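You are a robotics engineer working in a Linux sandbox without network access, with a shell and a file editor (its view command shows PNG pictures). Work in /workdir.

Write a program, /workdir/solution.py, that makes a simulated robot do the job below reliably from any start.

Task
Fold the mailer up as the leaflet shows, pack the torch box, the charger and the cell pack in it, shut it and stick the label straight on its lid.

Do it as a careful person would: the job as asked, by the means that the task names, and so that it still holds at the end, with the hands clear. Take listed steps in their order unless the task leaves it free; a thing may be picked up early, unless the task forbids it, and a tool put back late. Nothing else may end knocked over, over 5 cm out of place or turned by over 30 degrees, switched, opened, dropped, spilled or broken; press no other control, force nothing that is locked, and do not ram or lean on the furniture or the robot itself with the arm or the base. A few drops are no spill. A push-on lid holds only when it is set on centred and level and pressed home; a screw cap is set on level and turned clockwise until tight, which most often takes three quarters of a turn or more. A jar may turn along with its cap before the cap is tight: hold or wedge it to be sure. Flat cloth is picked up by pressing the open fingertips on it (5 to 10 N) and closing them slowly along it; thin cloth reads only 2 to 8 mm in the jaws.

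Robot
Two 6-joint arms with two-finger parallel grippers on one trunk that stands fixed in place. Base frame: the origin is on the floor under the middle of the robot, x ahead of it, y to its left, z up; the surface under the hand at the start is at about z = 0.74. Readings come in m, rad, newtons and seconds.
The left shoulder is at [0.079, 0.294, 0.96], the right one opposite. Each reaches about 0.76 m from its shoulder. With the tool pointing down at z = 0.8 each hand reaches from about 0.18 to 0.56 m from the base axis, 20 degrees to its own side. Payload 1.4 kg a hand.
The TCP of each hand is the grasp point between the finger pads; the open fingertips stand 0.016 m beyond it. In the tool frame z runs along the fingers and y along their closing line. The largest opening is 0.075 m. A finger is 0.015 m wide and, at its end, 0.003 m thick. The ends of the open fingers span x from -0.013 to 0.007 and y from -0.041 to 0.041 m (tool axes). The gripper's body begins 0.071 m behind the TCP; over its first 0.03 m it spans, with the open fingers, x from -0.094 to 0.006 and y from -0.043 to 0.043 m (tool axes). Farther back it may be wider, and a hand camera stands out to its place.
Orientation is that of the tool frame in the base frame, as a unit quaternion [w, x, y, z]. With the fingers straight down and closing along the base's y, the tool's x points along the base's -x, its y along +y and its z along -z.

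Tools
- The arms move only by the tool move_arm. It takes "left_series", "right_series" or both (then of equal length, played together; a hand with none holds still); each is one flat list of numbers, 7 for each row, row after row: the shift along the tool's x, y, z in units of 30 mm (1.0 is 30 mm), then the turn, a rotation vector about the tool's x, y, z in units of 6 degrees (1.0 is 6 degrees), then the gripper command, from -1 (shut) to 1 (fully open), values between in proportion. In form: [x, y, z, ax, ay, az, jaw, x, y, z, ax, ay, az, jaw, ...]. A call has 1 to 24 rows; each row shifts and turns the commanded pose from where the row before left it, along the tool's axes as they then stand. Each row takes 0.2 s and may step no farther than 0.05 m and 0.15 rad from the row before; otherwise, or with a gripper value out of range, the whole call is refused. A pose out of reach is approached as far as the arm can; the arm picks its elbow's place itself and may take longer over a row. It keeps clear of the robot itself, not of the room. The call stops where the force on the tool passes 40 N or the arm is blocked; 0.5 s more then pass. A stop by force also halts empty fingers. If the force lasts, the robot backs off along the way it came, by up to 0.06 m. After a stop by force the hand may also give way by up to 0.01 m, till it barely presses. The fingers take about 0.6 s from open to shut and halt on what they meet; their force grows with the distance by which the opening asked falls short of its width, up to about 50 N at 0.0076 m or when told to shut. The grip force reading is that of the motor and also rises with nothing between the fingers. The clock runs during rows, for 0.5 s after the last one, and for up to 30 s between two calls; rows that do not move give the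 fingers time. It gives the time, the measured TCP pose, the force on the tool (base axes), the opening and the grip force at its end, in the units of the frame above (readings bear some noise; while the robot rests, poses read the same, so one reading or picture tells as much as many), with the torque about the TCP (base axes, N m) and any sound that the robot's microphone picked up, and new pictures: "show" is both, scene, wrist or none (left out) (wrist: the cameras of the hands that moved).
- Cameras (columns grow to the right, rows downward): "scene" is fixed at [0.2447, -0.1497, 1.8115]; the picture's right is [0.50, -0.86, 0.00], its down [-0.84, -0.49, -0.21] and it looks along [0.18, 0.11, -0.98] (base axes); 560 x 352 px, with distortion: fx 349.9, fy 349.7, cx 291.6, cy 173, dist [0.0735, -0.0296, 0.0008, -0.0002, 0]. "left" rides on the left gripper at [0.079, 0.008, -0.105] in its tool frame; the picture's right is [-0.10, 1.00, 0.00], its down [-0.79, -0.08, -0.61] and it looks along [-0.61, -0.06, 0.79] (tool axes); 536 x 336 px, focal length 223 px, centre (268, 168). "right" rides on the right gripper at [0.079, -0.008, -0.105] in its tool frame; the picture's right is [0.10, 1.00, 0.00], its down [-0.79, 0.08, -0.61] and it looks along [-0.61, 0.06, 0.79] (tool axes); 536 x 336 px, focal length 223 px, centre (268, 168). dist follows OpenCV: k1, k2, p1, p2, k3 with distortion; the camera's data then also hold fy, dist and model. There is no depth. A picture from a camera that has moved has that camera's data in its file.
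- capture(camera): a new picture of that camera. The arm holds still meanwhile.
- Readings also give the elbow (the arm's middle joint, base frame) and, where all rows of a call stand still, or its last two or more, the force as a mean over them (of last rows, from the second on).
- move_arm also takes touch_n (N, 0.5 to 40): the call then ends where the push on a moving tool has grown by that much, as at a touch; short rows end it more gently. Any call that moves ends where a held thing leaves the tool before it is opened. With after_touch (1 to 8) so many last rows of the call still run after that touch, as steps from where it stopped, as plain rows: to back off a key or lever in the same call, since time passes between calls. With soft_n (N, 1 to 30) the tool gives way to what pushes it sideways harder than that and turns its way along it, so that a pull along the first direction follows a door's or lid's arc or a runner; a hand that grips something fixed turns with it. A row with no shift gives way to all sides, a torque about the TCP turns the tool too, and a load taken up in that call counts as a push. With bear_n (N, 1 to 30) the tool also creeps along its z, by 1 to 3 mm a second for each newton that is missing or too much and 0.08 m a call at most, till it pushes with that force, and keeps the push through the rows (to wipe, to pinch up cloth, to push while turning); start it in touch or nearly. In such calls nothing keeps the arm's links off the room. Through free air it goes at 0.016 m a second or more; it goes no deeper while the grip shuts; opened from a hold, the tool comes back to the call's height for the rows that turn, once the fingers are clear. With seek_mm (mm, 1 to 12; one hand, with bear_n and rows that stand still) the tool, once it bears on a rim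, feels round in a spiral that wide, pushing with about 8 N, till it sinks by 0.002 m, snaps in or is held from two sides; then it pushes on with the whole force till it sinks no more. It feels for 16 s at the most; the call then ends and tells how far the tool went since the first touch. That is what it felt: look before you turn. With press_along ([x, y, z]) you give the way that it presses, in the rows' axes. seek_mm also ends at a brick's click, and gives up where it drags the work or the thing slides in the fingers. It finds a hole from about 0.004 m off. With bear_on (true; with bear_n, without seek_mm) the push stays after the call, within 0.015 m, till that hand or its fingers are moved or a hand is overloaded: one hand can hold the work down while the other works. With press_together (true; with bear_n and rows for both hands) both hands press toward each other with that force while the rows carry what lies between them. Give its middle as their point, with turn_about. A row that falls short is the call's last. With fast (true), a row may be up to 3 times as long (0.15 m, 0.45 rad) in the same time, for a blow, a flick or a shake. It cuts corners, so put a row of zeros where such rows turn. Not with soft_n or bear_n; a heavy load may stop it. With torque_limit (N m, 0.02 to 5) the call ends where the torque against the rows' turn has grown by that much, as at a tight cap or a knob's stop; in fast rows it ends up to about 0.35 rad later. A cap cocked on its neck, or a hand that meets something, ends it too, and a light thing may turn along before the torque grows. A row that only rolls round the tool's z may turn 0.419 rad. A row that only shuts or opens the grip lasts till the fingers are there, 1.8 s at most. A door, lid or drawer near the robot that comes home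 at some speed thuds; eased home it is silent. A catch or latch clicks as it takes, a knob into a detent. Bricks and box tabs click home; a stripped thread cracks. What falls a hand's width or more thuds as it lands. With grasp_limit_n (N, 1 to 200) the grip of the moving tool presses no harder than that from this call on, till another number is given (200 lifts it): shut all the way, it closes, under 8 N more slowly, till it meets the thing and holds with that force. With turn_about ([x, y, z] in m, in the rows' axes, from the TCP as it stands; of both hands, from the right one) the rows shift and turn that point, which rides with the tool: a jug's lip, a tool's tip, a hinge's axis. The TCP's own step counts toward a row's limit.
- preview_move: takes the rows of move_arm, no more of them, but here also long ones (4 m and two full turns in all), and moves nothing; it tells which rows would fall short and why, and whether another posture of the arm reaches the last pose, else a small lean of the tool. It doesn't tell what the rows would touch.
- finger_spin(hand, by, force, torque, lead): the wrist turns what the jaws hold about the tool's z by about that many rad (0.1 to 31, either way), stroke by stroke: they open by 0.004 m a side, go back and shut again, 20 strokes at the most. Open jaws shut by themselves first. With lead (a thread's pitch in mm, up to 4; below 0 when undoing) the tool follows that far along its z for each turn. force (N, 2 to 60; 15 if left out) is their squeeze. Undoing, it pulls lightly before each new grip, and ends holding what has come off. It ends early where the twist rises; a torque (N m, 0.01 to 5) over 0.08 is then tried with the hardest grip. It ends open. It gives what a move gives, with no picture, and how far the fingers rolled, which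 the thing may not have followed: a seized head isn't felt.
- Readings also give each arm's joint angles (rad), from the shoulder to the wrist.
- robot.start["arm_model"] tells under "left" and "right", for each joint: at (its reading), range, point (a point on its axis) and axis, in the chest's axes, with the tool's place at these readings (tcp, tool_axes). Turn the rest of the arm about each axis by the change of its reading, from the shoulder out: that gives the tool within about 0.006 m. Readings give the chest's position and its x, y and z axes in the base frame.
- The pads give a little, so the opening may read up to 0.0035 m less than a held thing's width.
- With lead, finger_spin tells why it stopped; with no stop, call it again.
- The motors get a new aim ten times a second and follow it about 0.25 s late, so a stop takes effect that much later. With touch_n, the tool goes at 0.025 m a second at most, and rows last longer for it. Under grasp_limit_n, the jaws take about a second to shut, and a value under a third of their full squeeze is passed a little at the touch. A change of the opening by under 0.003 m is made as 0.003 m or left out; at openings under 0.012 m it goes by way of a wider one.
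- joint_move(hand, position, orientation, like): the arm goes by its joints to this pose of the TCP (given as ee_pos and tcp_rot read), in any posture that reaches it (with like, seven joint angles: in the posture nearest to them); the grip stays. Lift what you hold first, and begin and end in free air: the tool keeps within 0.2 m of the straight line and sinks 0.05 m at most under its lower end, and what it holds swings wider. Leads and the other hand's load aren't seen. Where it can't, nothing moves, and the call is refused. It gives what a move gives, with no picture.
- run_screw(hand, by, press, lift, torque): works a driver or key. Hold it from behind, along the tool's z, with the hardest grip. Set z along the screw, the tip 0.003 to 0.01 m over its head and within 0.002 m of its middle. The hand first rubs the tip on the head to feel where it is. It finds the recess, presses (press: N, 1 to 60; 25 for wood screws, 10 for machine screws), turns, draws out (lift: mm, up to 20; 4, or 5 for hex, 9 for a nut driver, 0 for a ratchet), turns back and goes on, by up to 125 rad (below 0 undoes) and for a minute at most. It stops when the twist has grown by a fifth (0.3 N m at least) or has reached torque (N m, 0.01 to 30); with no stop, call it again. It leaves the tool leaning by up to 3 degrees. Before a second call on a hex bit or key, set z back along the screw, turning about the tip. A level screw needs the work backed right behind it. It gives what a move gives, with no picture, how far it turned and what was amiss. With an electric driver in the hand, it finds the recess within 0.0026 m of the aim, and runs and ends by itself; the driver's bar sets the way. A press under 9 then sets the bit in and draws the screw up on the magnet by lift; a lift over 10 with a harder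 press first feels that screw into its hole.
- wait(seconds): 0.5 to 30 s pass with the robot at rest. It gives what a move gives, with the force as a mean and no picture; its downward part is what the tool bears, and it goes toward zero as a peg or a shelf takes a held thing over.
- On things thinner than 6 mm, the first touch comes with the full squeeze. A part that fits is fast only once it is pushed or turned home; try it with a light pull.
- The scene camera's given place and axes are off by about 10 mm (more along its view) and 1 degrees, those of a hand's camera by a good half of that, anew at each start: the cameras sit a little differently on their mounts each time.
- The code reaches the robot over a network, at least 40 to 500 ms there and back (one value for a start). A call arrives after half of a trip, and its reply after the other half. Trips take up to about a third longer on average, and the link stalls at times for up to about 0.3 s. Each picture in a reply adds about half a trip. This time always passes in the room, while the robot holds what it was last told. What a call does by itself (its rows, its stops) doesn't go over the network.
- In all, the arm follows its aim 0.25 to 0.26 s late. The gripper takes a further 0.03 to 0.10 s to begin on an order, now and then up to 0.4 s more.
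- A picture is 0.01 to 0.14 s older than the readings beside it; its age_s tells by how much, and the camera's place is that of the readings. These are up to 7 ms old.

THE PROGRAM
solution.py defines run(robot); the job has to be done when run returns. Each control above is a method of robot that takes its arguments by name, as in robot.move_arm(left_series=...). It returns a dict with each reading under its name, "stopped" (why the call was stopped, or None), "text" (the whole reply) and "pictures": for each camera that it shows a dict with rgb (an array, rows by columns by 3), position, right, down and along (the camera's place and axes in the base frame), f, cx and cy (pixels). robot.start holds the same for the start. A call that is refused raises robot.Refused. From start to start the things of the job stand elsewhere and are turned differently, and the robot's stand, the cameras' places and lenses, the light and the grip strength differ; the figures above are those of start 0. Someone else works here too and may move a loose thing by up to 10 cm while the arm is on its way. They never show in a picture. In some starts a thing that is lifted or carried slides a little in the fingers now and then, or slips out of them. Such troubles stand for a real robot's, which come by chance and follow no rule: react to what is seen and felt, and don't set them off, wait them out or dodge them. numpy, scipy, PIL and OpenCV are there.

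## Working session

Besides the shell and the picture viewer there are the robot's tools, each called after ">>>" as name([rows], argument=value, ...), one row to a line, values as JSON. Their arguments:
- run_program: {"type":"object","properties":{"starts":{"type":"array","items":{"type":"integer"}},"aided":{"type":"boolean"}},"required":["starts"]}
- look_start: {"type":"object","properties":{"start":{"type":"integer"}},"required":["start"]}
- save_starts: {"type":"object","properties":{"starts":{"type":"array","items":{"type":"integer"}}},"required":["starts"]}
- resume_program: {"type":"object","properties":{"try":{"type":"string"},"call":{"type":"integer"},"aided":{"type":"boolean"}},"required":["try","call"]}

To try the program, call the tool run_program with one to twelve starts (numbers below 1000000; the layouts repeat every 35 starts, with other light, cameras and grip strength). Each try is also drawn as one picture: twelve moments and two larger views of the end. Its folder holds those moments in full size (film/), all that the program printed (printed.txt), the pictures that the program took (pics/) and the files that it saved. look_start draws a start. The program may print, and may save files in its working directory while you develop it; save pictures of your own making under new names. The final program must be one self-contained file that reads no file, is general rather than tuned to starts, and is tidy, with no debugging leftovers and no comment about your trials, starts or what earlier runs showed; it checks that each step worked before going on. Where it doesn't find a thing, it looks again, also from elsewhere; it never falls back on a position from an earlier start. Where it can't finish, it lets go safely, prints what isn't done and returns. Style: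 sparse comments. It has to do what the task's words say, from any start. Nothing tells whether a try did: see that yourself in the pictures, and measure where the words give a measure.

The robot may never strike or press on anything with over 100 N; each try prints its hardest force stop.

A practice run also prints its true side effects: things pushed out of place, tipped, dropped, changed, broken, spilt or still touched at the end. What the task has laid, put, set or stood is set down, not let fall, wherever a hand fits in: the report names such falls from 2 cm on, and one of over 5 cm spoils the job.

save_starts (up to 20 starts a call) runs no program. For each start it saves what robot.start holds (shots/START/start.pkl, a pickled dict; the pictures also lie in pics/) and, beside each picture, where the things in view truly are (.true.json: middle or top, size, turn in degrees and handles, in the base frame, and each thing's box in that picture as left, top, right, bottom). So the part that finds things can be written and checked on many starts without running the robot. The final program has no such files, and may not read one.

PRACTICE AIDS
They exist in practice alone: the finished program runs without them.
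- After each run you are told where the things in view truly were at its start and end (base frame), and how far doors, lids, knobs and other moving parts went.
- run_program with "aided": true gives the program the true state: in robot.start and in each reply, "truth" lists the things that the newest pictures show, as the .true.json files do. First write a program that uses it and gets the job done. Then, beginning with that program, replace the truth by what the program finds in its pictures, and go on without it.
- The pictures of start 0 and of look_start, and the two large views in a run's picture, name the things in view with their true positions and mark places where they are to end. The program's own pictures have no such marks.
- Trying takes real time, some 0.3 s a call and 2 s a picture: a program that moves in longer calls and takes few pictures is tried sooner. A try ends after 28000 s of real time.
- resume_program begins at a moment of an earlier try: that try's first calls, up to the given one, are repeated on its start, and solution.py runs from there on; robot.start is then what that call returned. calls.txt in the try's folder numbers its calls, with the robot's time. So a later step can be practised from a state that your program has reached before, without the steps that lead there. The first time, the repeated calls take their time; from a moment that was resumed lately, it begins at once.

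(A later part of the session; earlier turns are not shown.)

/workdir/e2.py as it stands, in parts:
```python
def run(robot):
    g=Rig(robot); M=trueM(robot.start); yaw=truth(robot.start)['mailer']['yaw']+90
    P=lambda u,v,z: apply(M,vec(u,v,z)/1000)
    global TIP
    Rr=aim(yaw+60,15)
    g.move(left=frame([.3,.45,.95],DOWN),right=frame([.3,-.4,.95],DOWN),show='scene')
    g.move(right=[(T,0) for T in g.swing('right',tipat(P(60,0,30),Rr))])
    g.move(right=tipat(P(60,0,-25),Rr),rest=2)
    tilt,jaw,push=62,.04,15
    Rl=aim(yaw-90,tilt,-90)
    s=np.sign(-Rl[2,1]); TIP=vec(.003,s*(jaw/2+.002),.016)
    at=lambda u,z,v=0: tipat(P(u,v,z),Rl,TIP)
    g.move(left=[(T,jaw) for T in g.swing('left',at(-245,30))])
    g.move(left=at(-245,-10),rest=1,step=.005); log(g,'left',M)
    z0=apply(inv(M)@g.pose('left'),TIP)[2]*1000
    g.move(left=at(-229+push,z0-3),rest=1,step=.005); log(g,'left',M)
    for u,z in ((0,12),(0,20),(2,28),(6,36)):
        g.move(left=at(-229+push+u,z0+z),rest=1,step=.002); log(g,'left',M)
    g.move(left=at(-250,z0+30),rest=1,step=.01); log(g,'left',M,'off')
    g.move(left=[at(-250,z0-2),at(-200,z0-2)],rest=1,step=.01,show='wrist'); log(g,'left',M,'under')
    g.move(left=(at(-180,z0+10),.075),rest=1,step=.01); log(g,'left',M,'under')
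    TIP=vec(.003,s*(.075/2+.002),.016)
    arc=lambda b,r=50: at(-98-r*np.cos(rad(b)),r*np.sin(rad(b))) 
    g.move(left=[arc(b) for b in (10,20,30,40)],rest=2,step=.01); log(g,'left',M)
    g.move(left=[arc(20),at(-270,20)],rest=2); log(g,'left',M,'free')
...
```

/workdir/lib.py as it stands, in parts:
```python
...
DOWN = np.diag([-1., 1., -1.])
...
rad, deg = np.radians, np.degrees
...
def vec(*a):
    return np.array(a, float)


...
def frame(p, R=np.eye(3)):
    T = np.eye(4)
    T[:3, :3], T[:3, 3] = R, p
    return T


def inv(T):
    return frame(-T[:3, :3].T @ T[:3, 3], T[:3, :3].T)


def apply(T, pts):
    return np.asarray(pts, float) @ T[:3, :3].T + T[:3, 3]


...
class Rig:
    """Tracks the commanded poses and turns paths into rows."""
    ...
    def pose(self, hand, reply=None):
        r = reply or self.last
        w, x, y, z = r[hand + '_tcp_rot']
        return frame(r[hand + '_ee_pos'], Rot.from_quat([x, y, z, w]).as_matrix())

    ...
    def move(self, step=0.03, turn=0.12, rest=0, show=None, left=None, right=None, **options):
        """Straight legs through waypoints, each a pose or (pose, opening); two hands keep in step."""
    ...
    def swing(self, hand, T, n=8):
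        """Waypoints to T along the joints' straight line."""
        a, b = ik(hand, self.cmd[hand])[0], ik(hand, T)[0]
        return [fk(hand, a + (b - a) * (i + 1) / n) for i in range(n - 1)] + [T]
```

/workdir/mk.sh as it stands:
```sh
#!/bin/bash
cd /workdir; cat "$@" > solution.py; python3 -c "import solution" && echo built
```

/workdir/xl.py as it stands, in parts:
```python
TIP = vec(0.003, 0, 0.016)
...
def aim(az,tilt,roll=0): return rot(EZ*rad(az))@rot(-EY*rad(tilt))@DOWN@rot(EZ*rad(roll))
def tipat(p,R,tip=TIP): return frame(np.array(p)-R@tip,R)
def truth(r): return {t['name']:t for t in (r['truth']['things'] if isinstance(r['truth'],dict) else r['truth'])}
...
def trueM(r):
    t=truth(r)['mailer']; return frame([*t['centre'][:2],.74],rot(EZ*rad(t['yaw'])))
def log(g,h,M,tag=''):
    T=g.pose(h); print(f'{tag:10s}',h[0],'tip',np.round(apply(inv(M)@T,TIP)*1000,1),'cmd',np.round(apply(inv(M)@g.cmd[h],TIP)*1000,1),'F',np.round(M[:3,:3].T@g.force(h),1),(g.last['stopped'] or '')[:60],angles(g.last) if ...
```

>>> run_program(starts=[16], aided=true)

```text
start 16: the program ran to its end; ended at 108 s after 29 calls; force stops 1, the hardest at 40 N; side effects: sp mailer is still touched; picture: runs/009_start16/film.png
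truly, at the start (base frame, m): mailer middle [0.432, -0.056, 0.741], turned -93.0 degrees; torch box middle [0.324, 0.273, 0.753], turned -104.0 degrees; mailer inside top [0.436, -0.057, 0.743], turned -93.0 degrees; charger middle [0.564, 0.192, 0.751], turned -156.0 degrees; cell pack middle [0.305, -0.296, 0.752], turned 119.0 degrees; label middle [0.512, -0.317, 0.815], turned -92.0 degrees; mailer right front ear middle [0.333, -0.173, 0.741], turned to -0.0 degrees (shut 90.0, open 0.0); mailer right wall top middle [0.422, -0.221, 0.741], turned to 0.0 degrees (shut 90.0, open 0.0); mailer right outer wall middle [0.424, -0.186, 0.741], turned to 0.0 degrees (shut 90.0, open 0.0); mailer right inner wall middle [0.42, -0.255, 0.741], turned to 0.0 degrees (shut 90.0, open 0.0); mailer left front ear middle [0.348, 0.071, 0.741], turned to -0.0 degrees (shut 90.0, open 0.0); mailer front wall middle [0.339, -0.051, 0.741], turned to 0.0 degrees (shut 90.0, open 0.0); mailer left wall top middle [0.442, 0.108, 0.741], turned to 0.0 degrees (shut 90.0, open 0.0); mailer left outer wall middle [0.44, 0.074, 0.741], turned to 0.0 degrees (shut 90.0, open 0.0); mailer right back ear middle [0.516, -0.184, 0.741], turned to 0.0 degrees (shut 90.0, open 0.0); mailer left inner wall middle [0.444, 0.143, 0.741], turned to 0.0 degrees (shut 90.0, open 0.0)
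truly, at the end (base frame, m): mailer middle [0.431, -0.107, 0.742], turned -88.0 degrees; torch box middle [0.324, 0.273, 0.753], turned -104.0 degrees; mailer inside top [0.435, -0.106, 0.743], turned -88.0 degrees; charger middle [0.572, 0.18, 0.751], turned -153.0 degrees; cell pack middle [0.305, -0.296, 0.752], turned 119.0 degrees; label middle [0.512, -0.317, 0.815], turned -92.0 degrees; mailer back wall middle [0.524, -0.104, 0.742], turned to -0.0 degrees (shut 90.0, open 0.0); mailer front wall middle [0.338, -0.109, 0.742], turned to 0.0 degrees (shut 90.0, open 0.0); mailer right outer wall middle [0.435, -0.236, 0.741], turned to -0.0 degrees (shut 90.0, open 0.0); mailer right back ear middle [0.526, -0.226, 0.742], turned to 0.0 degrees (shut 90.0, open 0.0); mailer right front ear middle [0.343, -0.232, 0.742], turned to 0.0 degrees (shut 90.0, open 0.0); mailer left inner wall middle [0.424, 0.093, 0.743], turned to 1.0 degrees (shut 90.0, open 0.0); mailer right wall top middle [0.436, -0.271, 0.742], turned to 0.0 degrees (shut 90.0, open 0.0); mailer left outer wall middle [0.426, 0.023, 0.741], turned to -0.0 degrees (shut 90.0, open 0.0); mailer left back ear middle [0.518, 0.019, 0.742], turned to 0.0 degrees (shut 90.0, open 0.0); mailer left front ear middle [0.335, 0.013, 0.742], turned to 0.0 degrees (shut 90.0, open 0.0)
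truly, parts that move: mailer right front ear turns from 90 (shut) to 0 (open) degrees: -0 at the start, -0 to -0 on the way, 0 at the end; mailer right wall top turns from 90 (shut) to 0 (open) degrees: 0 at the start, 0 to 0 on the way, 0 at the end; mailer right outer wall turns from 90 (shut) to 0 (open) degrees: 0 at the start, 0 to 0 on the way, -0 at the end; mailer right inner wall turns from 90 (shut) to 0 (open) degrees: 0 at the start, 0 to 0 on the way, 0 at the end; mailer left front ear turns from 90 (shut) to 0 (open) degrees: -0 at the start, -0 to -0 on the way, 0 at the end; mailer front wall turns from 90 (shut) to 0 (open) degrees: 0 at the start, 0 to 0 on the way, 0 at the end; mailer left wall top turns from 90 (shut) to 0 (open) degrees: 0 at the start, 0 to 2 on the way, 0.8 at the end; mailer left outer wall turns from 90 (shut) to 0 (open) degrees: 0 at the start, 0 to 0 on the way, -0 at the end
4.1] cmd [-214.     0.    18.3] F [-0.3  0.9 -0.8]   | [0.432, -0.067, 0.742] y-92.0 t0
           l tip [-212.8   -3.5   22.7] cmd [-212.     0.    26.3] F [-1.   1.1 -0.3]   | [0.432, -0.067, 0.742] y-92.0 t0
           l tip [-209.6   -3.8   30.1] cmd [-208.     0.    34.3] F [-0.7  0.7 -0.7]   | [0.432, -0.067, 0.742] y-92.0 t0
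off        l tip [-249.8   -2.8   29.8] cmd [-250.     0.    28.3] F [ 0.8 -0.8  0.5]   | [0.432, -0.067, 0.742] y-92.0 t0
under      l tip [-202.7   -3.2   -1.7] cmd [-200.     0.    -3.7] F [ 1.2 -2.5  3.6]   | [0.433, -0.08, 0.742] y-91.0 t0
under      l tip [-178.2   -3.5   14.3] cmd [-180.     0.     8.3] F [-0.   2.1  1.1]   | [0.433, -0.098, 0.742] y-89.0 t0
           l tip [-172.    -6.2    7. ] cmd [-136.3   -0.    32.1] F [-9.4 -3.1  0.5]  Li=2 Lt=2 | [0.431, -0.107, 0.742] y-88.0 t0
free       l tip [-269.3   -3.    21.8] cmd [-270.    0.   20.] F [ 0.9 -1.6  0.4]  Li=1 Lt=1 | [0.431, -0.107, 0.742] y-88.0 t0
           l tip [-132.2   -4.5   33.8] cmd [-130.1    0.    38.3] F [ 0.2  1.1 -0.1]  Li=1 Lt=1 | [0.431, -0.107, 0.742] y-88.0 t0
back       l tip [-230.5   -3.    17.2] cmd [-230.    0.   15.] F [ 0.4 -1.5  0.6]  Li=1 Lt=1 | [0.431, -0.107, 0.742] y-88.0 t0
           l tip [-117.1   -4.8   42.8] cmd [-115.1   -0.    47. ] F [-0.5  1.5 -1.4]  Li=1 Lt=1 | [0.431, -0.107, 0.742] y-88.0 t0
back       l tip [-230.9   -2.6   16.2] cmd [-230.    0.   15.] F [ 1.1 -0.7  0.7]  Li=1 Lt=1 | [0.431, -0.107, 0.742] y-88.0 t0
           l tip [-100.5   -4.2   44.7] cmd [-98.   0.  50.] F [0.5 0.8 0. ]  Li=1 Lt=1 | [0.431, -0.107, 0.742] y-88.0 t0
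back       l tip [-230.4   -3.1   15.8] cmd [-230.    0.   15.] F [ 0.5 -0.9  0.4]  Li=1 Lt=1 | [0.431, -0.107, 0.742] y-88.0 t0
           l tip [-83.3  -3.2  45.3] cmd [-80.9   0.   47. ] F [-0.7  1.3  0.2]  Li=1 Lt=1 | [0.431, -0.107, 0.742] y-88.0 t0
back       l tip [-230.8   -3.5   15.8] cmd [-230.    0.   15.] F [-0.1 -1.  -0.1]  Li=1 Lt=1 | [0.431, -0.107, 0.742] y-88.0 t0
           l tip [-68.6  -3.   38.7] cmd [-65.9   0.   38.3] F [-0.4 -0.   1.2]  Li=1 Lt=1 | [0.431, -0.107, 0.742] y-88.0 t0
back       l tip [-230.5   -2.7   15.7] cmd [-230.    0.   15.] F [ 0.6 -1.9  0.4]  Li=1 Lt=1 | [0.431, -0.107, 0.742] y-88.0 t0
wait       l tip [-231.    -2.3   15.5] cmd [-230.    0.   15.] F [ 0.7 -0.4  0.7]  Li=1 Lt=1 | [0.431, -0.107, 0.742] y-88.0 t0
           l tip [-260.7   -5.2   56.5] cmd [-260.    0.   60.] F [-0.2  0.1 -0.8]  Li=1 | [0.431, -0.107, 0.742] y-88.0 t0
```

```bash
cd /workdir; head -4 runs/009_start16/printed.txt | cut -c1-170;  head -7 runs/008_start16/printed.txt | cut -c1-150; cat runs/009_start16/calls.txt | head -8
```

```text
           l tip [-247.5   -4.7   -1.7] cmd [-245.   -0.  -10.] F [ 0.2 -1.6  3.2]   | [0.432, -0.056, 0.742] y-93.0 t0
           l tip [-218.9   -0.7   -1.5] cmd [-214.     0.    -4.7] F [-1.4  1.3  2.4]   | [0.432, -0.064, 0.742] y-93.0 t0
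           l tip [-215.6   -3.7    6.6] cmd [-214.     0.    10.3] F [-0.1  1.1 -0.8]   | [0.432, -0.067, 0.742] y-92.0 t0
           l tip [-215.1   -4.2   14.1] cmd [-214.     0.    18.3] F [-0.3  0.9 -0.8]   | [0.432, -0.067, 0.742] y-92.0 t0
           l tip [-244.8   -1.1   -1.7] cmd [-245.   -0.  -10.] F [-1.6 -2.1  3.3]   | [0.432, -0.056, 0.741] y-93.0 t0
           l tip [-225.2    3.9   -1.7] cmd [-214.     0.    -4.7] F [-6.2 -0.5  2.8]   | [0.432, -0.056, 0.741] y-93.0 t0
           l tip [-225.2    3.     3.5] cmd [-214.     0.    10.3] F [-3.2  1.9  0.3]  Lt=1 Lo=1 | [0.432, -0.056, 0.741] y-93.0 t0
           l tip [-216.3   -1.6   11.8] cmd [-214.     0.    18.3] F [0.4 0.9 0.1]  Li=1 Lt=1 Lo=1 | [0.432, -0.056, 0.741] y-93.0 t0
           l tip [-214.3    0.3   20.5] cmd [-212.     0.    26.3] F [-0.4  1.1 -0.7]  Li=1 Lt=1 Lo=1 | [0.432, -0.056, 0.741] y-93.0 t0
           l tip [-210.4   -0.9   29.3] cmd [-208.     0.    34.3] F [-0.1  1.2 -0.4]  Li=1 Lt=1 Lo=1 | [0.432, -0.056, 0.741] y-93.0 t0
off        l tip [-249.5    0.5   29.7] cmd [-250.     0.    28.3] F [ 0.2 -1.2  0. ]  Li=1 Lt=1 Lo=1 | [0.432, -0.056, 0.741] y-93.0 t0
1 3.0 s move_arm
2 7.1 s move_arm
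3 8.4 s move_arm
4 12.3 s move_arm
5 15.1 s move_arm
6 17.4 s move_arm
7 20.0 s move_arm
8 21.8 s move_arm
```

View /workdir/runs/009_start16/film.png

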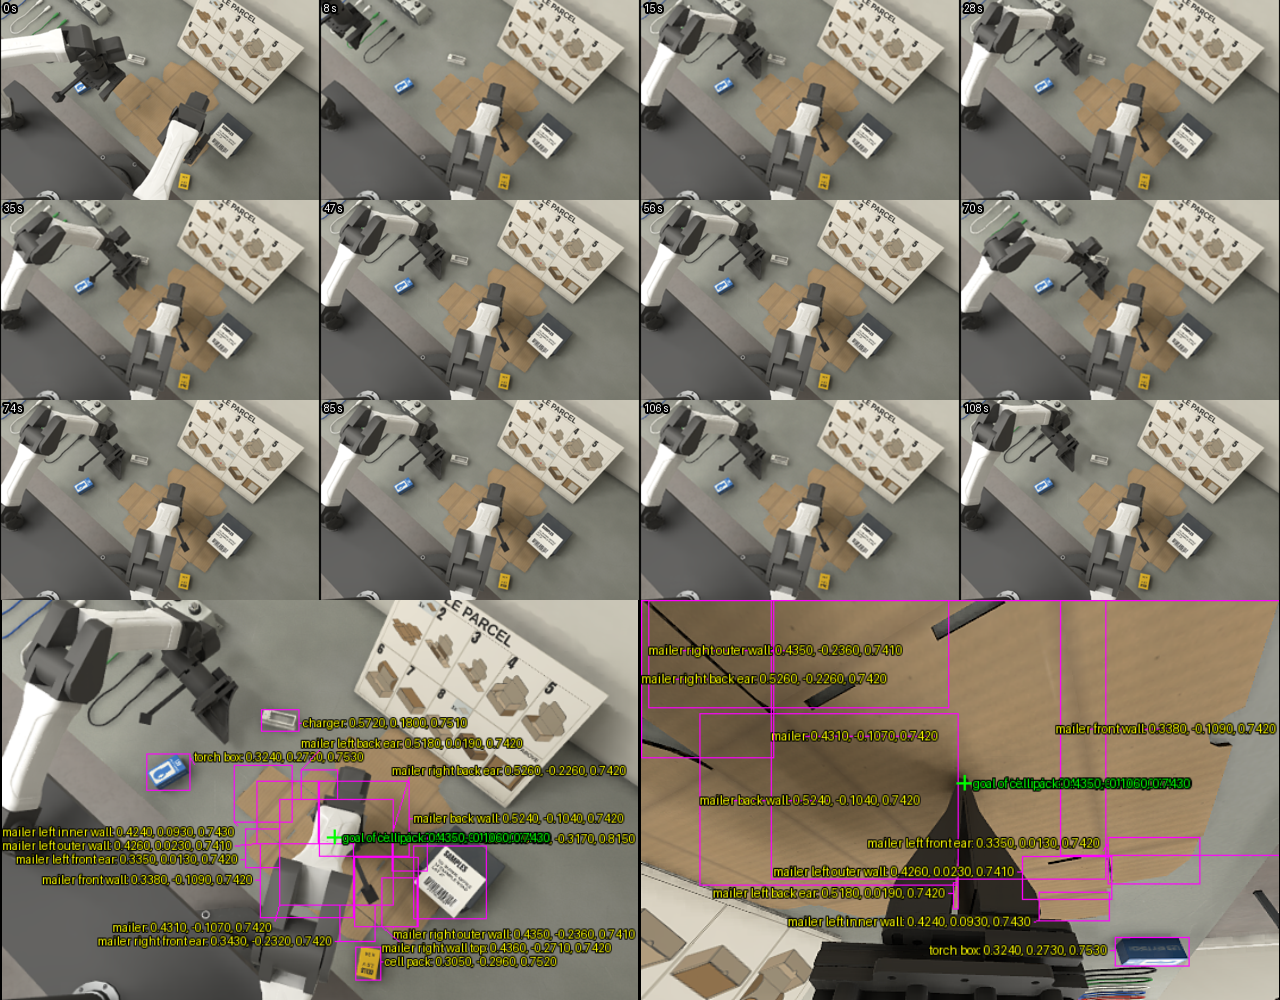

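```bash
cd /workdir
sed -i "s/g.move(right=tipat(P(60,0,-25),Rr),rest=2)/g.move(right=tipat(P(60,0,-22),Rr),rest=2,step=.005); log(g,'right',M)/; s/g.move(left=at(-229+push,z0-3),rest=1,step=.005)/g.move(left=at(-229+push+4,z0-3),rest=1,step=.005)/; s/for u,z in ((0,12),(0,20),(2,28),(6,36))/for u,z in ((4,10),(6,20),(8,30))/" e2.py; ./mk.sh lib.py xl.py e2.py
```

```text
built
```

>>> run_program(starts=[16], aided=true)

```text
start 16: the program ran to its end; ended at 109 s after 28 calls; force stops 0; side effects: sp mailer is still touched; picture: runs/010_start16/film.png
truly, at the start (base frame, m): mailer middle [0.432, -0.056, 0.741], turned -93.0 degrees; torch box middle [0.324, 0.273, 0.753], turned -104.0 degrees; mailer inside top [0.436, -0.057, 0.743], turned -93.0 degrees; charger middle [0.564, 0.192, 0.751], turned -156.0 degrees; cell pack middle [0.305, -0.296, 0.752], turned 119.0 degrees; label middle [0.512, -0.317, 0.815], turned -92.0 degrees; mailer right front ear middle [0.333, -0.173, 0.741], turned to -0.0 degrees (shut 90.0, open 0.0); mailer right wall top middle [0.422, -0.221, 0.741], turned to 0.0 degrees (shut 90.0, open 0.0); mailer right outer wall middle [0.424, -0.186, 0.741], turned to 0.0 degrees (shut 90.0, open 0.0); mailer right inner wall middle [0.42, -0.255, 0.741], turned to 0.0 degrees (shut 90.0, open 0.0); mailer left front ear middle [0.348, 0.071, 0.741], turned to -0.0 degrees (shut 90.0, open 0.0); mailer front wall middle [0.339, -0.051, 0.741], turned to 0.0 degrees (shut 90.0, open 0.0); mailer left wall top middle [0.442, 0.108, 0.741], turned to 0.0 degrees (shut 90.0, open 0.0); mailer left outer wall middle [0.44, 0.074, 0.741], turned to 0.0 degrees (shut 90.0, open 0.0); mailer right back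 ear middle [0.516, -0.184, 0.741], turned to 0.0 degrees (shut 90.0, open 0.0); mailer left inner wall middle [0.444, 0.143, 0.741], turned to 0.0 degrees (shut 90.0, open 0.0)
truly, at the end (base frame, m): mailer middle [0.436, -0.102, 0.741], turned -91.0 degrees; torch box middle [0.324, 0.273, 0.753], turned -104.0 degrees; mailer inside top [0.44, -0.102, 0.743], turned -91.0 degrees; charger middle [0.574, 0.168, 0.751], turned -152.0 degrees; cell pack middle [0.305, -0.296, 0.752], turned 119.0 degrees; label middle [0.512, -0.317, 0.815], turned -92.0 degrees; mailer right outer wall middle [0.433, -0.232, 0.742], turned to 0.0 degrees (shut 90.0, open 0.0); mailer back wall middle [0.529, -0.104, 0.741], turned to 0.0 degrees (shut 90.0, open 0.0); mailer front wall middle [0.343, -0.1, 0.742], turned to 0.0 degrees (shut 90.0, open 0.0); mailer right back ear middle [0.525, -0.227, 0.741], turned to 0.0 degrees (shut 90.0, open 0.0); mailer right wall top middle [0.432, -0.267, 0.742], turned to -0.0 degrees (shut 90.0, open 0.0); mailer right front ear middle [0.341, -0.222, 0.742], turned to 0.0 degrees (shut 90.0, open 0.0); mailer left inner wall middle [0.441, 0.097, 0.743], turned to 0.9 degrees (shut 90.0, open 0.0); mailer right inner wall middle [0.431, -0.301, 0.742], turned to 0.0 degrees (shut 90.0, open 0.0); mailer left wall top middle [0.44, 0.063, 0.742], turned to 0.9 degrees (shut 90.0, open 0.0); mailer left outer wall middle [0.439, 0.028, 0.741], turned to -0.0 degrees (shut 90.0, open 0.0)
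truly, parts that move: mailer right front ear turns from 90 (shut) to 0 (open) degrees: -0 at the start, -0 to -0 on the way, 0 at the end; mailer right wall top turns from 90 (shut) to 0 (open) degrees: 0 at the start, 0 to 0 on the way, -0 at the end; mailer right outer wall turns from 90 (shut) to 0 (open) degrees: 0 at the start, 0 to 0 on the way, 0 at the end; mailer right inner wall turns from 90 (shut) to 0 (open) degrees: 0 at the start, 0 to 0 on the way, 0 at the end; mailer left front ear turns from 90 (shut) to 0 (open) degrees: -0 at the start, -0 to 0.1 on the way, 0.1 at the end; mailer front wall turns from 90 (shut) to 0 (open) degrees: 0 at the start, 0 to 0 on the way, 0 at the end; mailer left wall top turns from 90 (shut) to 0 (open) degrees: 0 at the start, 0 to 4.7 on the way, 0.9 at the end; mailer left outer wall turns from 90 (shut) to 0 (open) degrees: 0 at the start, 0 to 3.3 on the way, -0 at the end
| [0.432, -0.056, 0.741] y-93.0 t0
           l tip [-223.5    4.3    9.1] cmd [-208.     0.    18.2] F [-8.   3.3 -2.5]  Li=2 Lt=2 Lo=2 | [0.432, -0.056, 0.741] y-93.0 t0
           l tip [-222.2    4.1   18.8] cmd [-206.     0.    28.2] F [-5.8 -0.3  0.3]  Li=4 Lt=5 Lo=3 | [0.432, -0.057, 0.741] y-93.0 t0
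off        l tip [-251.8   -0.9   27.2] cmd [-250.     0.    28.2] F [ 1.5 -0.7  0.7]  Li=1 | [0.432, -0.057, 0.741] y-93.0 t0
under      l tip [-219.     9.    -1.7] cmd [-200.     0.    -3.8] F [-8.4  0.5  3.7]  Li=1 Lt=1 | [0.433, -0.062, 0.741] y-93.0 t0
under      l tip [-200.3   12.8   13.5] cmd [-180.     0.     8.2] F [-9.2  1.1  5.1]  Li=1 Lt=1 | [0.435, -0.072, 0.741] y-93.0 t0
           l tip [-175.    11.3   10.4] cmd [-136.3   -0.    32.1] F [-10.4   0.1  -1.1]  Li=4 Lt=3 | [0.436, -0.103, 0.741] y-91.0 t0
free       l tip [-269.1   -0.4   22.5] cmd [-270.    0.   20.] F [-0.4 -0.9  1.3]  Li=1 Lt=1 | [0.436, -0.103, 0.741] y-91.0 t0
           l tip [-130.6   -1.5   35.2] cmd [-130.1    0.    38.3] F [ 0.7  1.4 -0.3]  Li=1 Lt=1 | [0.436, -0.102, 0.741] y-91.0 t0
back       l tip [-229.     0.5   16.7] cmd [-230.    0.   15.] F [ 1.  -1.5  0.3]  Li=1 Lt=1 | [0.436, -0.102, 0.741] y-91.0 t0
           l tip [-115.3   -2.    44.7] cmd [-115.1   -0.    47. ] F [ 0.4  1.1 -1. ]  Li=1 Lt=1 | [0.436, -0.102, 0.741] y-91.0 t0
back       l tip [-229.2    0.2   17.3] cmd [-230.    0.   15.] F [0.4 0.  0.4]  Li=1 Lt=1 | [0.436, -0.102, 0.741] y-91.0 t0
           l tip [-99.4  -1.2  47.3] cmd [-98.   0.  50.] F [-0.3 -0.  -1.2]  Li=1 Lt=1 | [0.436, -0.102, 0.741] y-91.0 t0
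back       l tip [-229.    -0.1   16.9] cmd [-230.    0.   15.] F [ 0.7 -1.2  0.4]  Li=1 Lt=1 | [0.436, -0.102, 0.741] y-91.0 t0
           l tip [-82.4   0.   46.7] cmd [-80.9   0.   47. ] F [0.  0.  0.6]  Li=1 Lt=1 | [0.436, -0.102, 0.741] y-91.0 t0
back       l tip [-229.2    0.3   17.1] cmd [-230.    0.   15.] F [ 0.7 -1.4  1.3]  Li=1 Lt=1 | [0.436, -0.102, 0.741] y-91.0 t0
           l tip [-67.2   0.1  41.2] cmd [-65.9   0.   38.3] F [-0.6 -1.2  0.9]  Li=1 Lt=1 | [0.436, -0.102, 0.741] y-91.0 t0
back       l tip [-229.6    0.4   16.5] cmd [-230.    0.   15.] F [ 0.4 -0.9  0.6]  Li=1 Lt=1 | [0.436, -0.102, 0.741] y-91.0 t0
wait       l tip [-229.8    0.7   16.3] cmd [-230.    0.   15.] F [ 0.3 -1.1  0. ]  Li=1 Lt=1 | [0.436, -0.102, 0.741] y-91.0 t0
           l tip [-259.1   -1.9   55.4] cmd [-260.    0.   60.] F [ 0.3  0.9 -0.4]  Li=1 Lt=1 | [0.436, -0.102, 0.741] y-91.0 t0
```

```bash
cd /workdir
cat > e2.py <<'E'


def run(robot):
    g=Rig(robot); M=trueM(robot.start); yaw=truth(robot.start)['mailer']['yaw']+90
    P=lambda u,v,z: apply(M,vec(u,v,z)/1000)
    global TIP
    Rr=aim(yaw+60,15)
    g.move(left=frame([.3,.45,.95],DOWN),right=frame([.3,-.4,.95],DOWN),show='scene')
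    g.move(right=[(T,0) for T in g.swing('right',tipat(P(80,0,30),Rr))])
    g.move(right=tipat(P(80,0,-25),Rr),rest=2,step=.005)
    for tilt,jaw,push,roll in ((5,0,14,-90),(12,.075,14,-90),(22,.075,14,-90),(33,.075,14,-90),(70,.03,14,-90),(0,0,14,0)):
        M=trueM(g.last)
        Rl=aim(yaw-90,tilt,roll)
        s=np.sign(-Rl[2,1]); TIP=vec(.003,s*(jaw/2+.002)*(jaw>0),.016)
        at=lambda u,z,v=0: tipat(P(u,v,z),Rl,TIP)
        g.move(left=[(T,jaw) for T in g.swing('left',at(-245,25),3)])
        g.move(left=at(-245,-10),rest=1,step=.005)
        z0=apply(inv(M)@g.pose('left'),TIP)[2]*1000
        g.move(left=at(-229+push,z0-2),rest=1,step=.005); log(g,'left',M,f'{tilt} {jaw}')
        g.move(left=at(-229+push+2,z0+22),rest=1,step=.003); log(g,'left',M)
        g.move(left=at(-250,z0+25),step=.01)
    tilt,jaw=22,.075
    M=trueM(g.last)
    Rl=aim(yaw-90,tilt,-90)
    s=np.sign(-Rl[2,1]); TIP=vec(.003,s*(jaw/2+.002)*(jaw>0),.016)
    g.move(left=[(T,jaw) for T in g.swing('left',at(-245,25),3)])
    g.move(left=at(-245,-10),rest=1,step=.005)
    z0=apply(inv(M)@g.pose('left'),TIP)[2]*1000
    g.move(left=at(-229+push,z0-2),rest=1,step=.005); log(g,'left',M,f'{tilt} {jaw}')
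    for a in (10,20,30,40):
        Rl=aim(yaw-90,tilt+a,-90)
        g.move(left=at(-110-102*np.cos(rad(a)),z0+115*np.sin(rad(a))),rest=1,step=.004); log(g,'left',M)
    g.move(left=at(-260,70),step=.01,rest=2,show='both');log(g,'left',M)
E
./mk.sh lib.py xl.py e2.py
```

```text
built
```

>>> run_program(starts=[18], aided=true)

```text
start 18: the program ran to its end; ended at 95 s after 41 calls; force stops 0; side effects: sp mailer is still touched; picture: runs/011_start18/film.png
truly, at the start (base frame, m): mailer middle [0.443, 0.072, 0.741], turned -90.0 degrees; torch box middle [0.426, 0.403, 0.753], turned 162.0 degrees; mailer inside top [0.447, 0.072, 0.743], turned -90.0 degrees; charger middle [0.6, 0.338, 0.751], turned -118.0 degrees; cell pack middle [0.365, -0.263, 0.752], turned 63.0 degrees; label middle [0.65, -0.271, 0.815], turned -91.0 degrees; mailer right front ear middle [0.35, -0.05, 0.741], turned to -0.0 degrees (shut 90.0, open 0.0); mailer right wall top middle [0.441, -0.093, 0.741], turned to 0.0 degrees (shut 90.0, open 0.0); mailer right outer wall middle [0.442, -0.058, 0.741], turned to 0.0 degrees (shut 90.0, open 0.0); mailer front wall middle [0.35, 0.072, 0.741], turned to 0.0 degrees (shut 90.0, open 0.0); mailer right inner wall middle [0.441, -0.127, 0.741], turned to 0.0 degrees (shut 90.0, open 0.0); black lead middle [0.424, 0.595, 0.743]; mailer right back ear middle [0.533, -0.051, 0.741], turned to 0.0 degrees (shut 90.0, open 0.0); mailer left front ear middle [0.352, 0.195, 0.741], turned to -0.0 degrees (shut 90.0, open 0.0); mailer left inner wall middle [0.444, 0.271, 0.741], turned to 0.0 degrees (shut 90.0, open 0.0); mailer back wall middle [0.536, 0.071, 0.741], turned to -0.0 degrees (shut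 90.0, open 0.0)
truly, at the end (base frame, m): mailer middle [0.443, 0.069, 0.741], turned -89.0 degrees; torch box middle [0.424, 0.403, 0.753], turned 161.0 degrees; mailer inside top [0.447, 0.069, 0.743], turned -89.0 degrees; charger middle [0.6, 0.338, 0.751], turned -118.0 degrees; cell pack middle [0.365, -0.263, 0.752], turned 63.0 degrees; label middle [0.65, -0.271, 0.815], turned -91.0 degrees; mailer right outer wall middle [0.444, -0.061, 0.742], turned to 0.5 degrees (shut 90.0, open 0.0); mailer right wall top middle [0.445, -0.095, 0.742], turned to -0.0 degrees (shut 90.0, open 0.0); mailer right back ear middle [0.536, -0.052, 0.742], turned to 0.5 degrees (shut 90.0, open 0.0); mailer left inner wall middle [0.44, 0.268, 0.753], turned to 0.3 degrees (shut 90.0, open 0.0); mailer right front ear middle [0.352, -0.054, 0.742], turned to 0.5 degrees (shut 90.0, open 0.0); mailer right inner wall middle [0.445, -0.13, 0.742], turned to -0.0 degrees (shut 90.0, open 0.0); mailer left wall top middle [0.441, 0.234, 0.746], turned to 7.0 degrees (shut 90.0, open 0.0); mailer back wall middle [0.536, 0.071, 0.742], turned to 0.0 degrees (shut 90.0, open 0.0); mailer front wall middle [0.35, 0.068, 0.742], turned to 0.0 degrees (shut 90.0, open 0.0); mailer left outer wall middle [0.441, 0.199, 0.744], turned to 3.9 degrees (shut 90.0, open 0.0)
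truly, parts that move: mailer right front ear turns from 90 (shut) to 0 (open) degrees: -0 at the start, -0 to 0.5 on the way, 0.5 at the end; mailer right wall top turns from 90 (shut) to 0 (open) degrees: 0 at the start, 0 to 0 on the way, -0 at the end; mailer right outer wall turns from 90 (shut) to 0 (open) degrees: 0 at the start, 0 to 0.5 on the way, 0.5 at the end; mailer front wall turns from 90 (shut) to 0 (open) degrees: 0 at the start, 0 to 0 on the way, 0 at the end; mailer right inner wall turns from 90 (shut) to 0 (open) degrees: 0 at the start, 0 to 0 on the way, -0 at the end; mailer right back ear turns from 90 (shut) to 0 (open) degrees: 0 at the start, 0 to 0.5 on the way, 0.5 at the end; mailer left front ear turns from 90 (shut) to 0 (open) degrees: -0 at the start, -0 to -0 on the way, 0 at the end; mailer left inner wall turns from 90 (shut) to 0 (open) degrees: 0 at the start, 0 to 13.4 on the way, 0.3 at the end
5 0        l tip [-228.6    1.6   -0.2] cmd [-215.     0.    -2.6] F [-3.   0.3  2.4]   | [0.443, 0.072, 0.741] y-90.0 t0
           l tip [-227.4    0.6   15. ] cmd [-213.     0.    21.4] F [-2.3 -0.6  0. ]  Li=2 Lt=2 Lo=4 | [0.443, 0.072, 0.741] y-90.0 t0
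12 0.075   l tip [-227.6    1.7   -0.7] cmd [-215.     0.    -2.9] F [-3.9  1.5  0.2]  Li=1 Lt=1 | [0.443, 0.072, 0.741] y-90.0 t0
           l tip [-226.5    1.    14.5] cmd [-213.     0.    21.1] F [-2.5 -0.1  0. ]  Li=2 Lt=3 Lo=5 | [0.443, 0.072, 0.741] y-90.0 t0
22 0.075   l tip [-227.7    2.5    0.8] cmd [-215.     0.    -1.7] F [-3.8  1.6  1.5]  Li=1 Lt=1 | [0.443, 0.072, 0.741] y-90.0 t0
           l tip [-226.5    1.6   16.4] cmd [-213.     0.    22.3] F [-2.3 -1.2 -1. ]  Li=2 Lt=3 Lo=5 | [0.443, 0.072, 0.741] y-90.0 t0
33 0.075   l tip [-228.3    4.2    2.5] cmd [-215.     0.    -0.4] F [-4.1  1.   2.9]  Li=1 Lt=1 | [0.443, 0.072, 0.741] y-90.0 t0
           l tip [-227.1    3.4   16.4] cmd [-213.     0.    23.6] F [-3.3  1.2 -1.6]  Li=2 Lt=2 Lo=5 | [0.443, 0.072, 0.741] y-90.0 t0
70 0.03    l tip [-229.8   -3.4    5.8] cmd [-215.     0.     3.4] F [-8.2  0.6  3.7]  Li=1 Lt=1 | [0.443, 0.072, 0.741] y-90.0 t0
           l tip [-228.    -3.    11.9] cmd [-213.     0.    27.4] F [-7.5  1.2 -0.5]  Li=1 Lt=1 Lo=2 | [0.444, 0.071, 0.741] y-90.0 t0
0 0        l tip [-236.8   -5.3   -0.6] cmd [-215.     0.    -3.3] F [-6.4 -0.8  1.6]   | [0.443, 0.07, 0.741] y-90.0 t0
           l tip [-233.8  -10.    17. ] cmd [-213.     0.    20.7] F [-5.1  0.   0.6]  Li=5 Lt=6 Lo=2 | [0.442, 0.069, 0.741] y-89.0 t0
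22 0.075   l tip [-231.1   -3.7   -0.8] cmd [-215.     0.    -2.8] F [-3.3  0.6  2.7]   | [0.442, 0.07, 0.741] y-89.0 t0
           l tip [-227.9   -4.5    6. ] cmd [-210.5   -0.    19.1] F [-4.3 -0.  -0.6]  Lt=1 Lo=2 | [0.442, 0.069, 0.741] y-89.0 t0
           l tip [-225.1   -4.    25.1] cmd [-205.8   -0.    38.5] F [-4.7  0.3  0.3]  Li=6 Lt=7 Lo=5 | [0.443, 0.069, 0.741] y-89.0 t0
           l tip [-205.7   -2.7   44.8] cmd [-198.3   -0.    56.7] F [-3.1 -2.2  0.8]  Li=13 Lt=14 Lo=12 | [0.443, 0.069, 0.741] y-89.0 t0
           l tip [-184.9   -3.5   57.4] cmd [-188.1    0.    73.1] F [-1.5 -0.4  0.3]  Li=10 Lt=21 Lo=22 | [0.443, 0.069, 0.742] y-89.0 t0
           l tip [-244.    -3.    72.7] cmd [-260.    0.   70.] F [ 1.3 -1.  -0.3]  Lt=7 Lo=4 | [0.443, 0.069, 0.741] y-89.0 t0
```

```bash
cd /workdir
cat > e3.py <<'E'


def run(robot):
    g=Rig(robot); M=trueM(robot.start); yaw=truth(robot.start)['mailer']['yaw']+90
    P=lambda u,v,z: apply(M,vec(u,v,z)/1000)
    Rl=aim(yaw-90,55,-90)
    at=lambda u,z,v=0: tipat(P(u,v,z),Rl,TIP)
    arc=lambda b,r=50: at(-98-r*np.cos(rad(b)),r*np.sin(rad(b))) 
    g.move(left=(at(-250,40),0),rest=3)
    g.move(left=at(-240,6),step=.005)
    g.move(left=at(-190,6),step=.01); log(g,'left',M)
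    for a in (40,60,80,100,120,140):
        g.move(left=[at(-170,15)]+[arc(b) for b in range(20,a+1,10)],rest=2,step=.01); log(g,'left',M)
        g.move(left=[arc(b) for b in range(a,20,-20)]+[at(-230,15)],rest=2,step=.015,show='scene'); log(g,'left',M,'back')
    g.last=robot.wait(seconds=20); log(g,'left',M,'wait')
    g.move(left=at(-260,60),rest=2,show='both'); log(g,'left',M)
E
./mk.sh lib.py xl.py e3.py
```

```text
built
```

>>> resume_program(try="011_start18", call=41, aided=true)

```text
start 18: the program ran to its end; ended at 170 s after 17 calls; force stops 0; side effects: sp mailer is still touched; picture: runs/012_start18/film.png
truly, at the start (base frame, m): mailer middle [0.443, 0.072, 0.741], turned -90.0 degrees; torch box middle [0.426, 0.403, 0.753], turned 162.0 degrees; mailer inside top [0.447, 0.072, 0.743], turned -90.0 degrees; charger middle [0.6, 0.338, 0.751], turned -118.0 degrees; cell pack middle [0.365, -0.263, 0.752], turned 63.0 degrees; label middle [0.65, -0.271, 0.815], turned -91.0 degrees; mailer right front ear middle [0.35, -0.05, 0.741], turned to -0.0 degrees (shut 90.0, open 0.0); mailer right wall top middle [0.441, -0.093, 0.741], turned to 0.0 degrees (shut 90.0, open 0.0); mailer right outer wall middle [0.442, -0.058, 0.741], turned to 0.0 degrees (shut 90.0, open 0.0); mailer front wall middle [0.35, 0.072, 0.741], turned to 0.0 degrees (shut 90.0, open 0.0); mailer right inner wall middle [0.441, -0.127, 0.741], turned to 0.0 degrees (shut 90.0, open 0.0); black lead middle [0.424, 0.595, 0.743]; mailer right back ear middle [0.533, -0.051, 0.741], turned to 0.0 degrees (shut 90.0, open 0.0); mailer left front ear middle [0.352, 0.195, 0.741], turned to -0.0 degrees (shut 90.0, open 0.0); mailer left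 inner wall middle [0.444, 0.271, 0.741], turned to 0.0 degrees (shut 90.0, open 0.0); mailer back wall middle [0.536, 0.071, 0.741], turned to -0.0 degrees (shut 90.0, open 0.0)
truly, at the end (base frame, m): mailer middle [0.451, 0.053, 0.741], turned -92.0 degrees; torch box middle [0.402, 0.309, 0.753], turned 165.0 degrees; mailer inside top [0.455, 0.053, 0.743], turned -92.0 degrees; charger middle [0.6, 0.338, 0.751], turned -118.0 degrees; cell pack middle [0.365, -0.263, 0.752], turned 63.0 degrees; label middle [0.65, -0.271, 0.815], turned -91.0 degrees; mailer right outer wall middle [0.447, -0.077, 0.742], turned to 0.0 degrees (shut 90.0, open 0.0); mailer right wall top middle [0.446, -0.111, 0.742], turned to -0.0 degrees (shut 90.0, open 0.0); mailer right back ear middle [0.539, -0.072, 0.742], turned to 0.5 degrees (shut 90.0, open 0.0); mailer right front ear middle [0.356, -0.067, 0.742], turned to 0.5 degrees (shut 90.0, open 0.0); mailer back wall middle [0.544, 0.051, 0.741], turned to 0.0 degrees (shut 90.0, open 0.0); mailer front wall middle [0.358, 0.056, 0.742], turned to 0.0 degrees (shut 90.0, open 0.0); mailer right inner wall middle [0.445, -0.146, 0.742], turned to -0.0 degrees (shut 90.0, open 0.0); mailer left inner wall middle [0.455, 0.195, 0.833], turned to -0.2 degrees (shut 90.0, open 0.0); mailer left wall top middle [0.454, 0.182, 0.801], turned to 6.9 degrees (shut 90.0, open 0.0); mailer left outer wall middle [0.454, 0.166, 0.77], turned to 62.1 degrees (shut 90.0, open 0.0)
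truly, parts that move: mailer right front ear turns from 90 (shut) to 0 (open) degrees: -0 at the start, -0 to 0.5 on the way, 0.5 at the end; mailer right wall top turns from 90 (shut) to 0 (open) degrees: 0 at the start, 0 to 0 on the way, -0 at the end; mailer right outer wall turns from 90 (shut) to 0 (open) degrees: 0 at the start, 0 to 0.5 on the way, 0 at the end; mailer front wall turns from 90 (shut) to 0 (open) degrees: 0 at the start, 0 to 0 on the way, 0 at the end; mailer right inner wall turns from 90 (shut) to 0 (open) degrees: 0 at the start, 0 to 0 on the way, -0 at the end; mailer right back ear turns from 90 (shut) to 0 (open) degrees: 0 at the start, 0 to 0.5 on the way, 0.5 at the end; mailer left front ear turns from 90 (shut) to 0 (open) degrees: -0 at the start, -0 to 0.1 on the way, 0.1 at the end; mailer left inner wall turns from 90 (shut) to 0 (open) degrees: 0 at the start, -1.3 to 13.4 on the way, -0.2 at the end
           l tip [-211.4   10.6    8.1] cmd [-190.   -0.    6.] F [-9.3  2.9  1.6]  Li=4 Lt=12 | [0.447, 0.065, 0.741] y-91.0 t0
           l tip [-140.8   -1.6   24. ] cmd [-136.3   -0.    32.1] F [-2.   0.5 -2.4]  Li=8 Lt=18 Lo=27 | [0.451, 0.053, 0.742] y-92.0 t0
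back       l tip [-227.8    1.1   15.9] cmd [-230.   -0.   15.] F [ 0.6 -1.4  0.9]  Li=1 Lt=8 Lo=10 | [0.451, 0.053, 0.741] y-92.0 t0
           l tip [-129.2   -1.4   36.4] cmd [-123.    -0.    43.3] F [-2.3  2.6 -1.5]  Li=6 Lt=15 Lo=37 | [0.451, 0.053, 0.742] y-92.0 t0
back       l tip [-228.5    2.9   20.1] cmd [-230.   -0.   15.] F [ 1.4 -2.3  0.3]  Li=1 Lt=8 Lo=15 | [0.451, 0.053, 0.741] y-92.0 t0
           l tip [-115.6   -1.6   42.8] cmd [-106.7   -0.    49.2] F [-2.9  1.8 -1.1]  Li=1 Lt=8 Lo=51 | [0.451, 0.053, 0.741] y-92.0 t0
back       l tip [-230.7    1.9   16.4] cmd [-230.   -0.   15.] F [ 1.3 -1.8  0.5]  Li=1 Lt=8 Lo=23 | [0.451, 0.053, 0.741] y-92.0 t0
           l tip [-98.3  -0.   43.4] cmd [-89.3  -0.   49.2] F [-2.4  0.9 -0.1]  Li=1 Lt=8 Lo=71 | [0.451, 0.053, 0.741] y-92.0 t0
back       l tip [-230.3    1.4   16.5] cmd [-230.   -0.   15.] F [ 0.7 -1.8  0.6]  Li=1 Lt=8 Lo=33 | [0.451, 0.053, 0.741] y-92.0 t0
           l tip [-81.2   1.9  38.6] cmd [-73.   -0.   43.3] F [-3.7  3.8 -0.6]  Li=-1 Lt=5 Lo=98 | [0.451, 0.053, 0.741] y-92.0 t0
back       l tip [-232.9    1.    14.4] cmd [-230.   -0.   15.] F [ 0.9 -0.7  0.5]  Li=-1 Lt=5 Lo=47 | [0.451, 0.053, 0.741] y-92.0 t0
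           l tip [-67.5   4.6  33.8] cmd [-59.7  -0.   32.1] F [-2.6  0.6  0.7]  Lt=7 Lo=124 | [0.451, 0.053, 0.741] y-92.0 t0
back       l tip [-230.6    1.6   15.9] cmd [-230.   -0.   15.] F [ 1.1 -0.9  0.8]  Lt=7 Lo=62 | [0.451, 0.053, 0.741] y-92.0 t0
wait       l tip [-230.9    1.8   15.7] cmd [-230.   -0.   15.] F [ 1.4 -1.1 -0.6]  Lt=7 Lo=62 | [0.451, 0.053, 0.741] y-92.0 t0
           l tip [-257.5   -0.5   53.4] cmd [-260.   -0.   60.] F [ 0.4  0.7 -0.7]  Lt=7 Lo=62 | [0.451, 0.053, 0.741] y-92.0 t0
```

```bash
cd /workdir
python3 -c "
import cv2,numpy as np
ims=[]
for i in range(8):
  for h in ('left','right'):
    im=cv2.imread(f'shots/{i}/pics/000_{h}.png')[::-1,::-1][:240].copy(); cv2.putText(im,f'{i}{h}',(5,230),0,.8,(0,0,255),2); ims.append(cv2.resize(im,None,fx=.75,fy=.75,interpolation=cv2.INTER_AREA))
cv2.imwrite('v/a.png',np.vstack([np.hstack(ims[r*4:r*4+4]) for r in range(4)]))"
```

```text
(no output)
```

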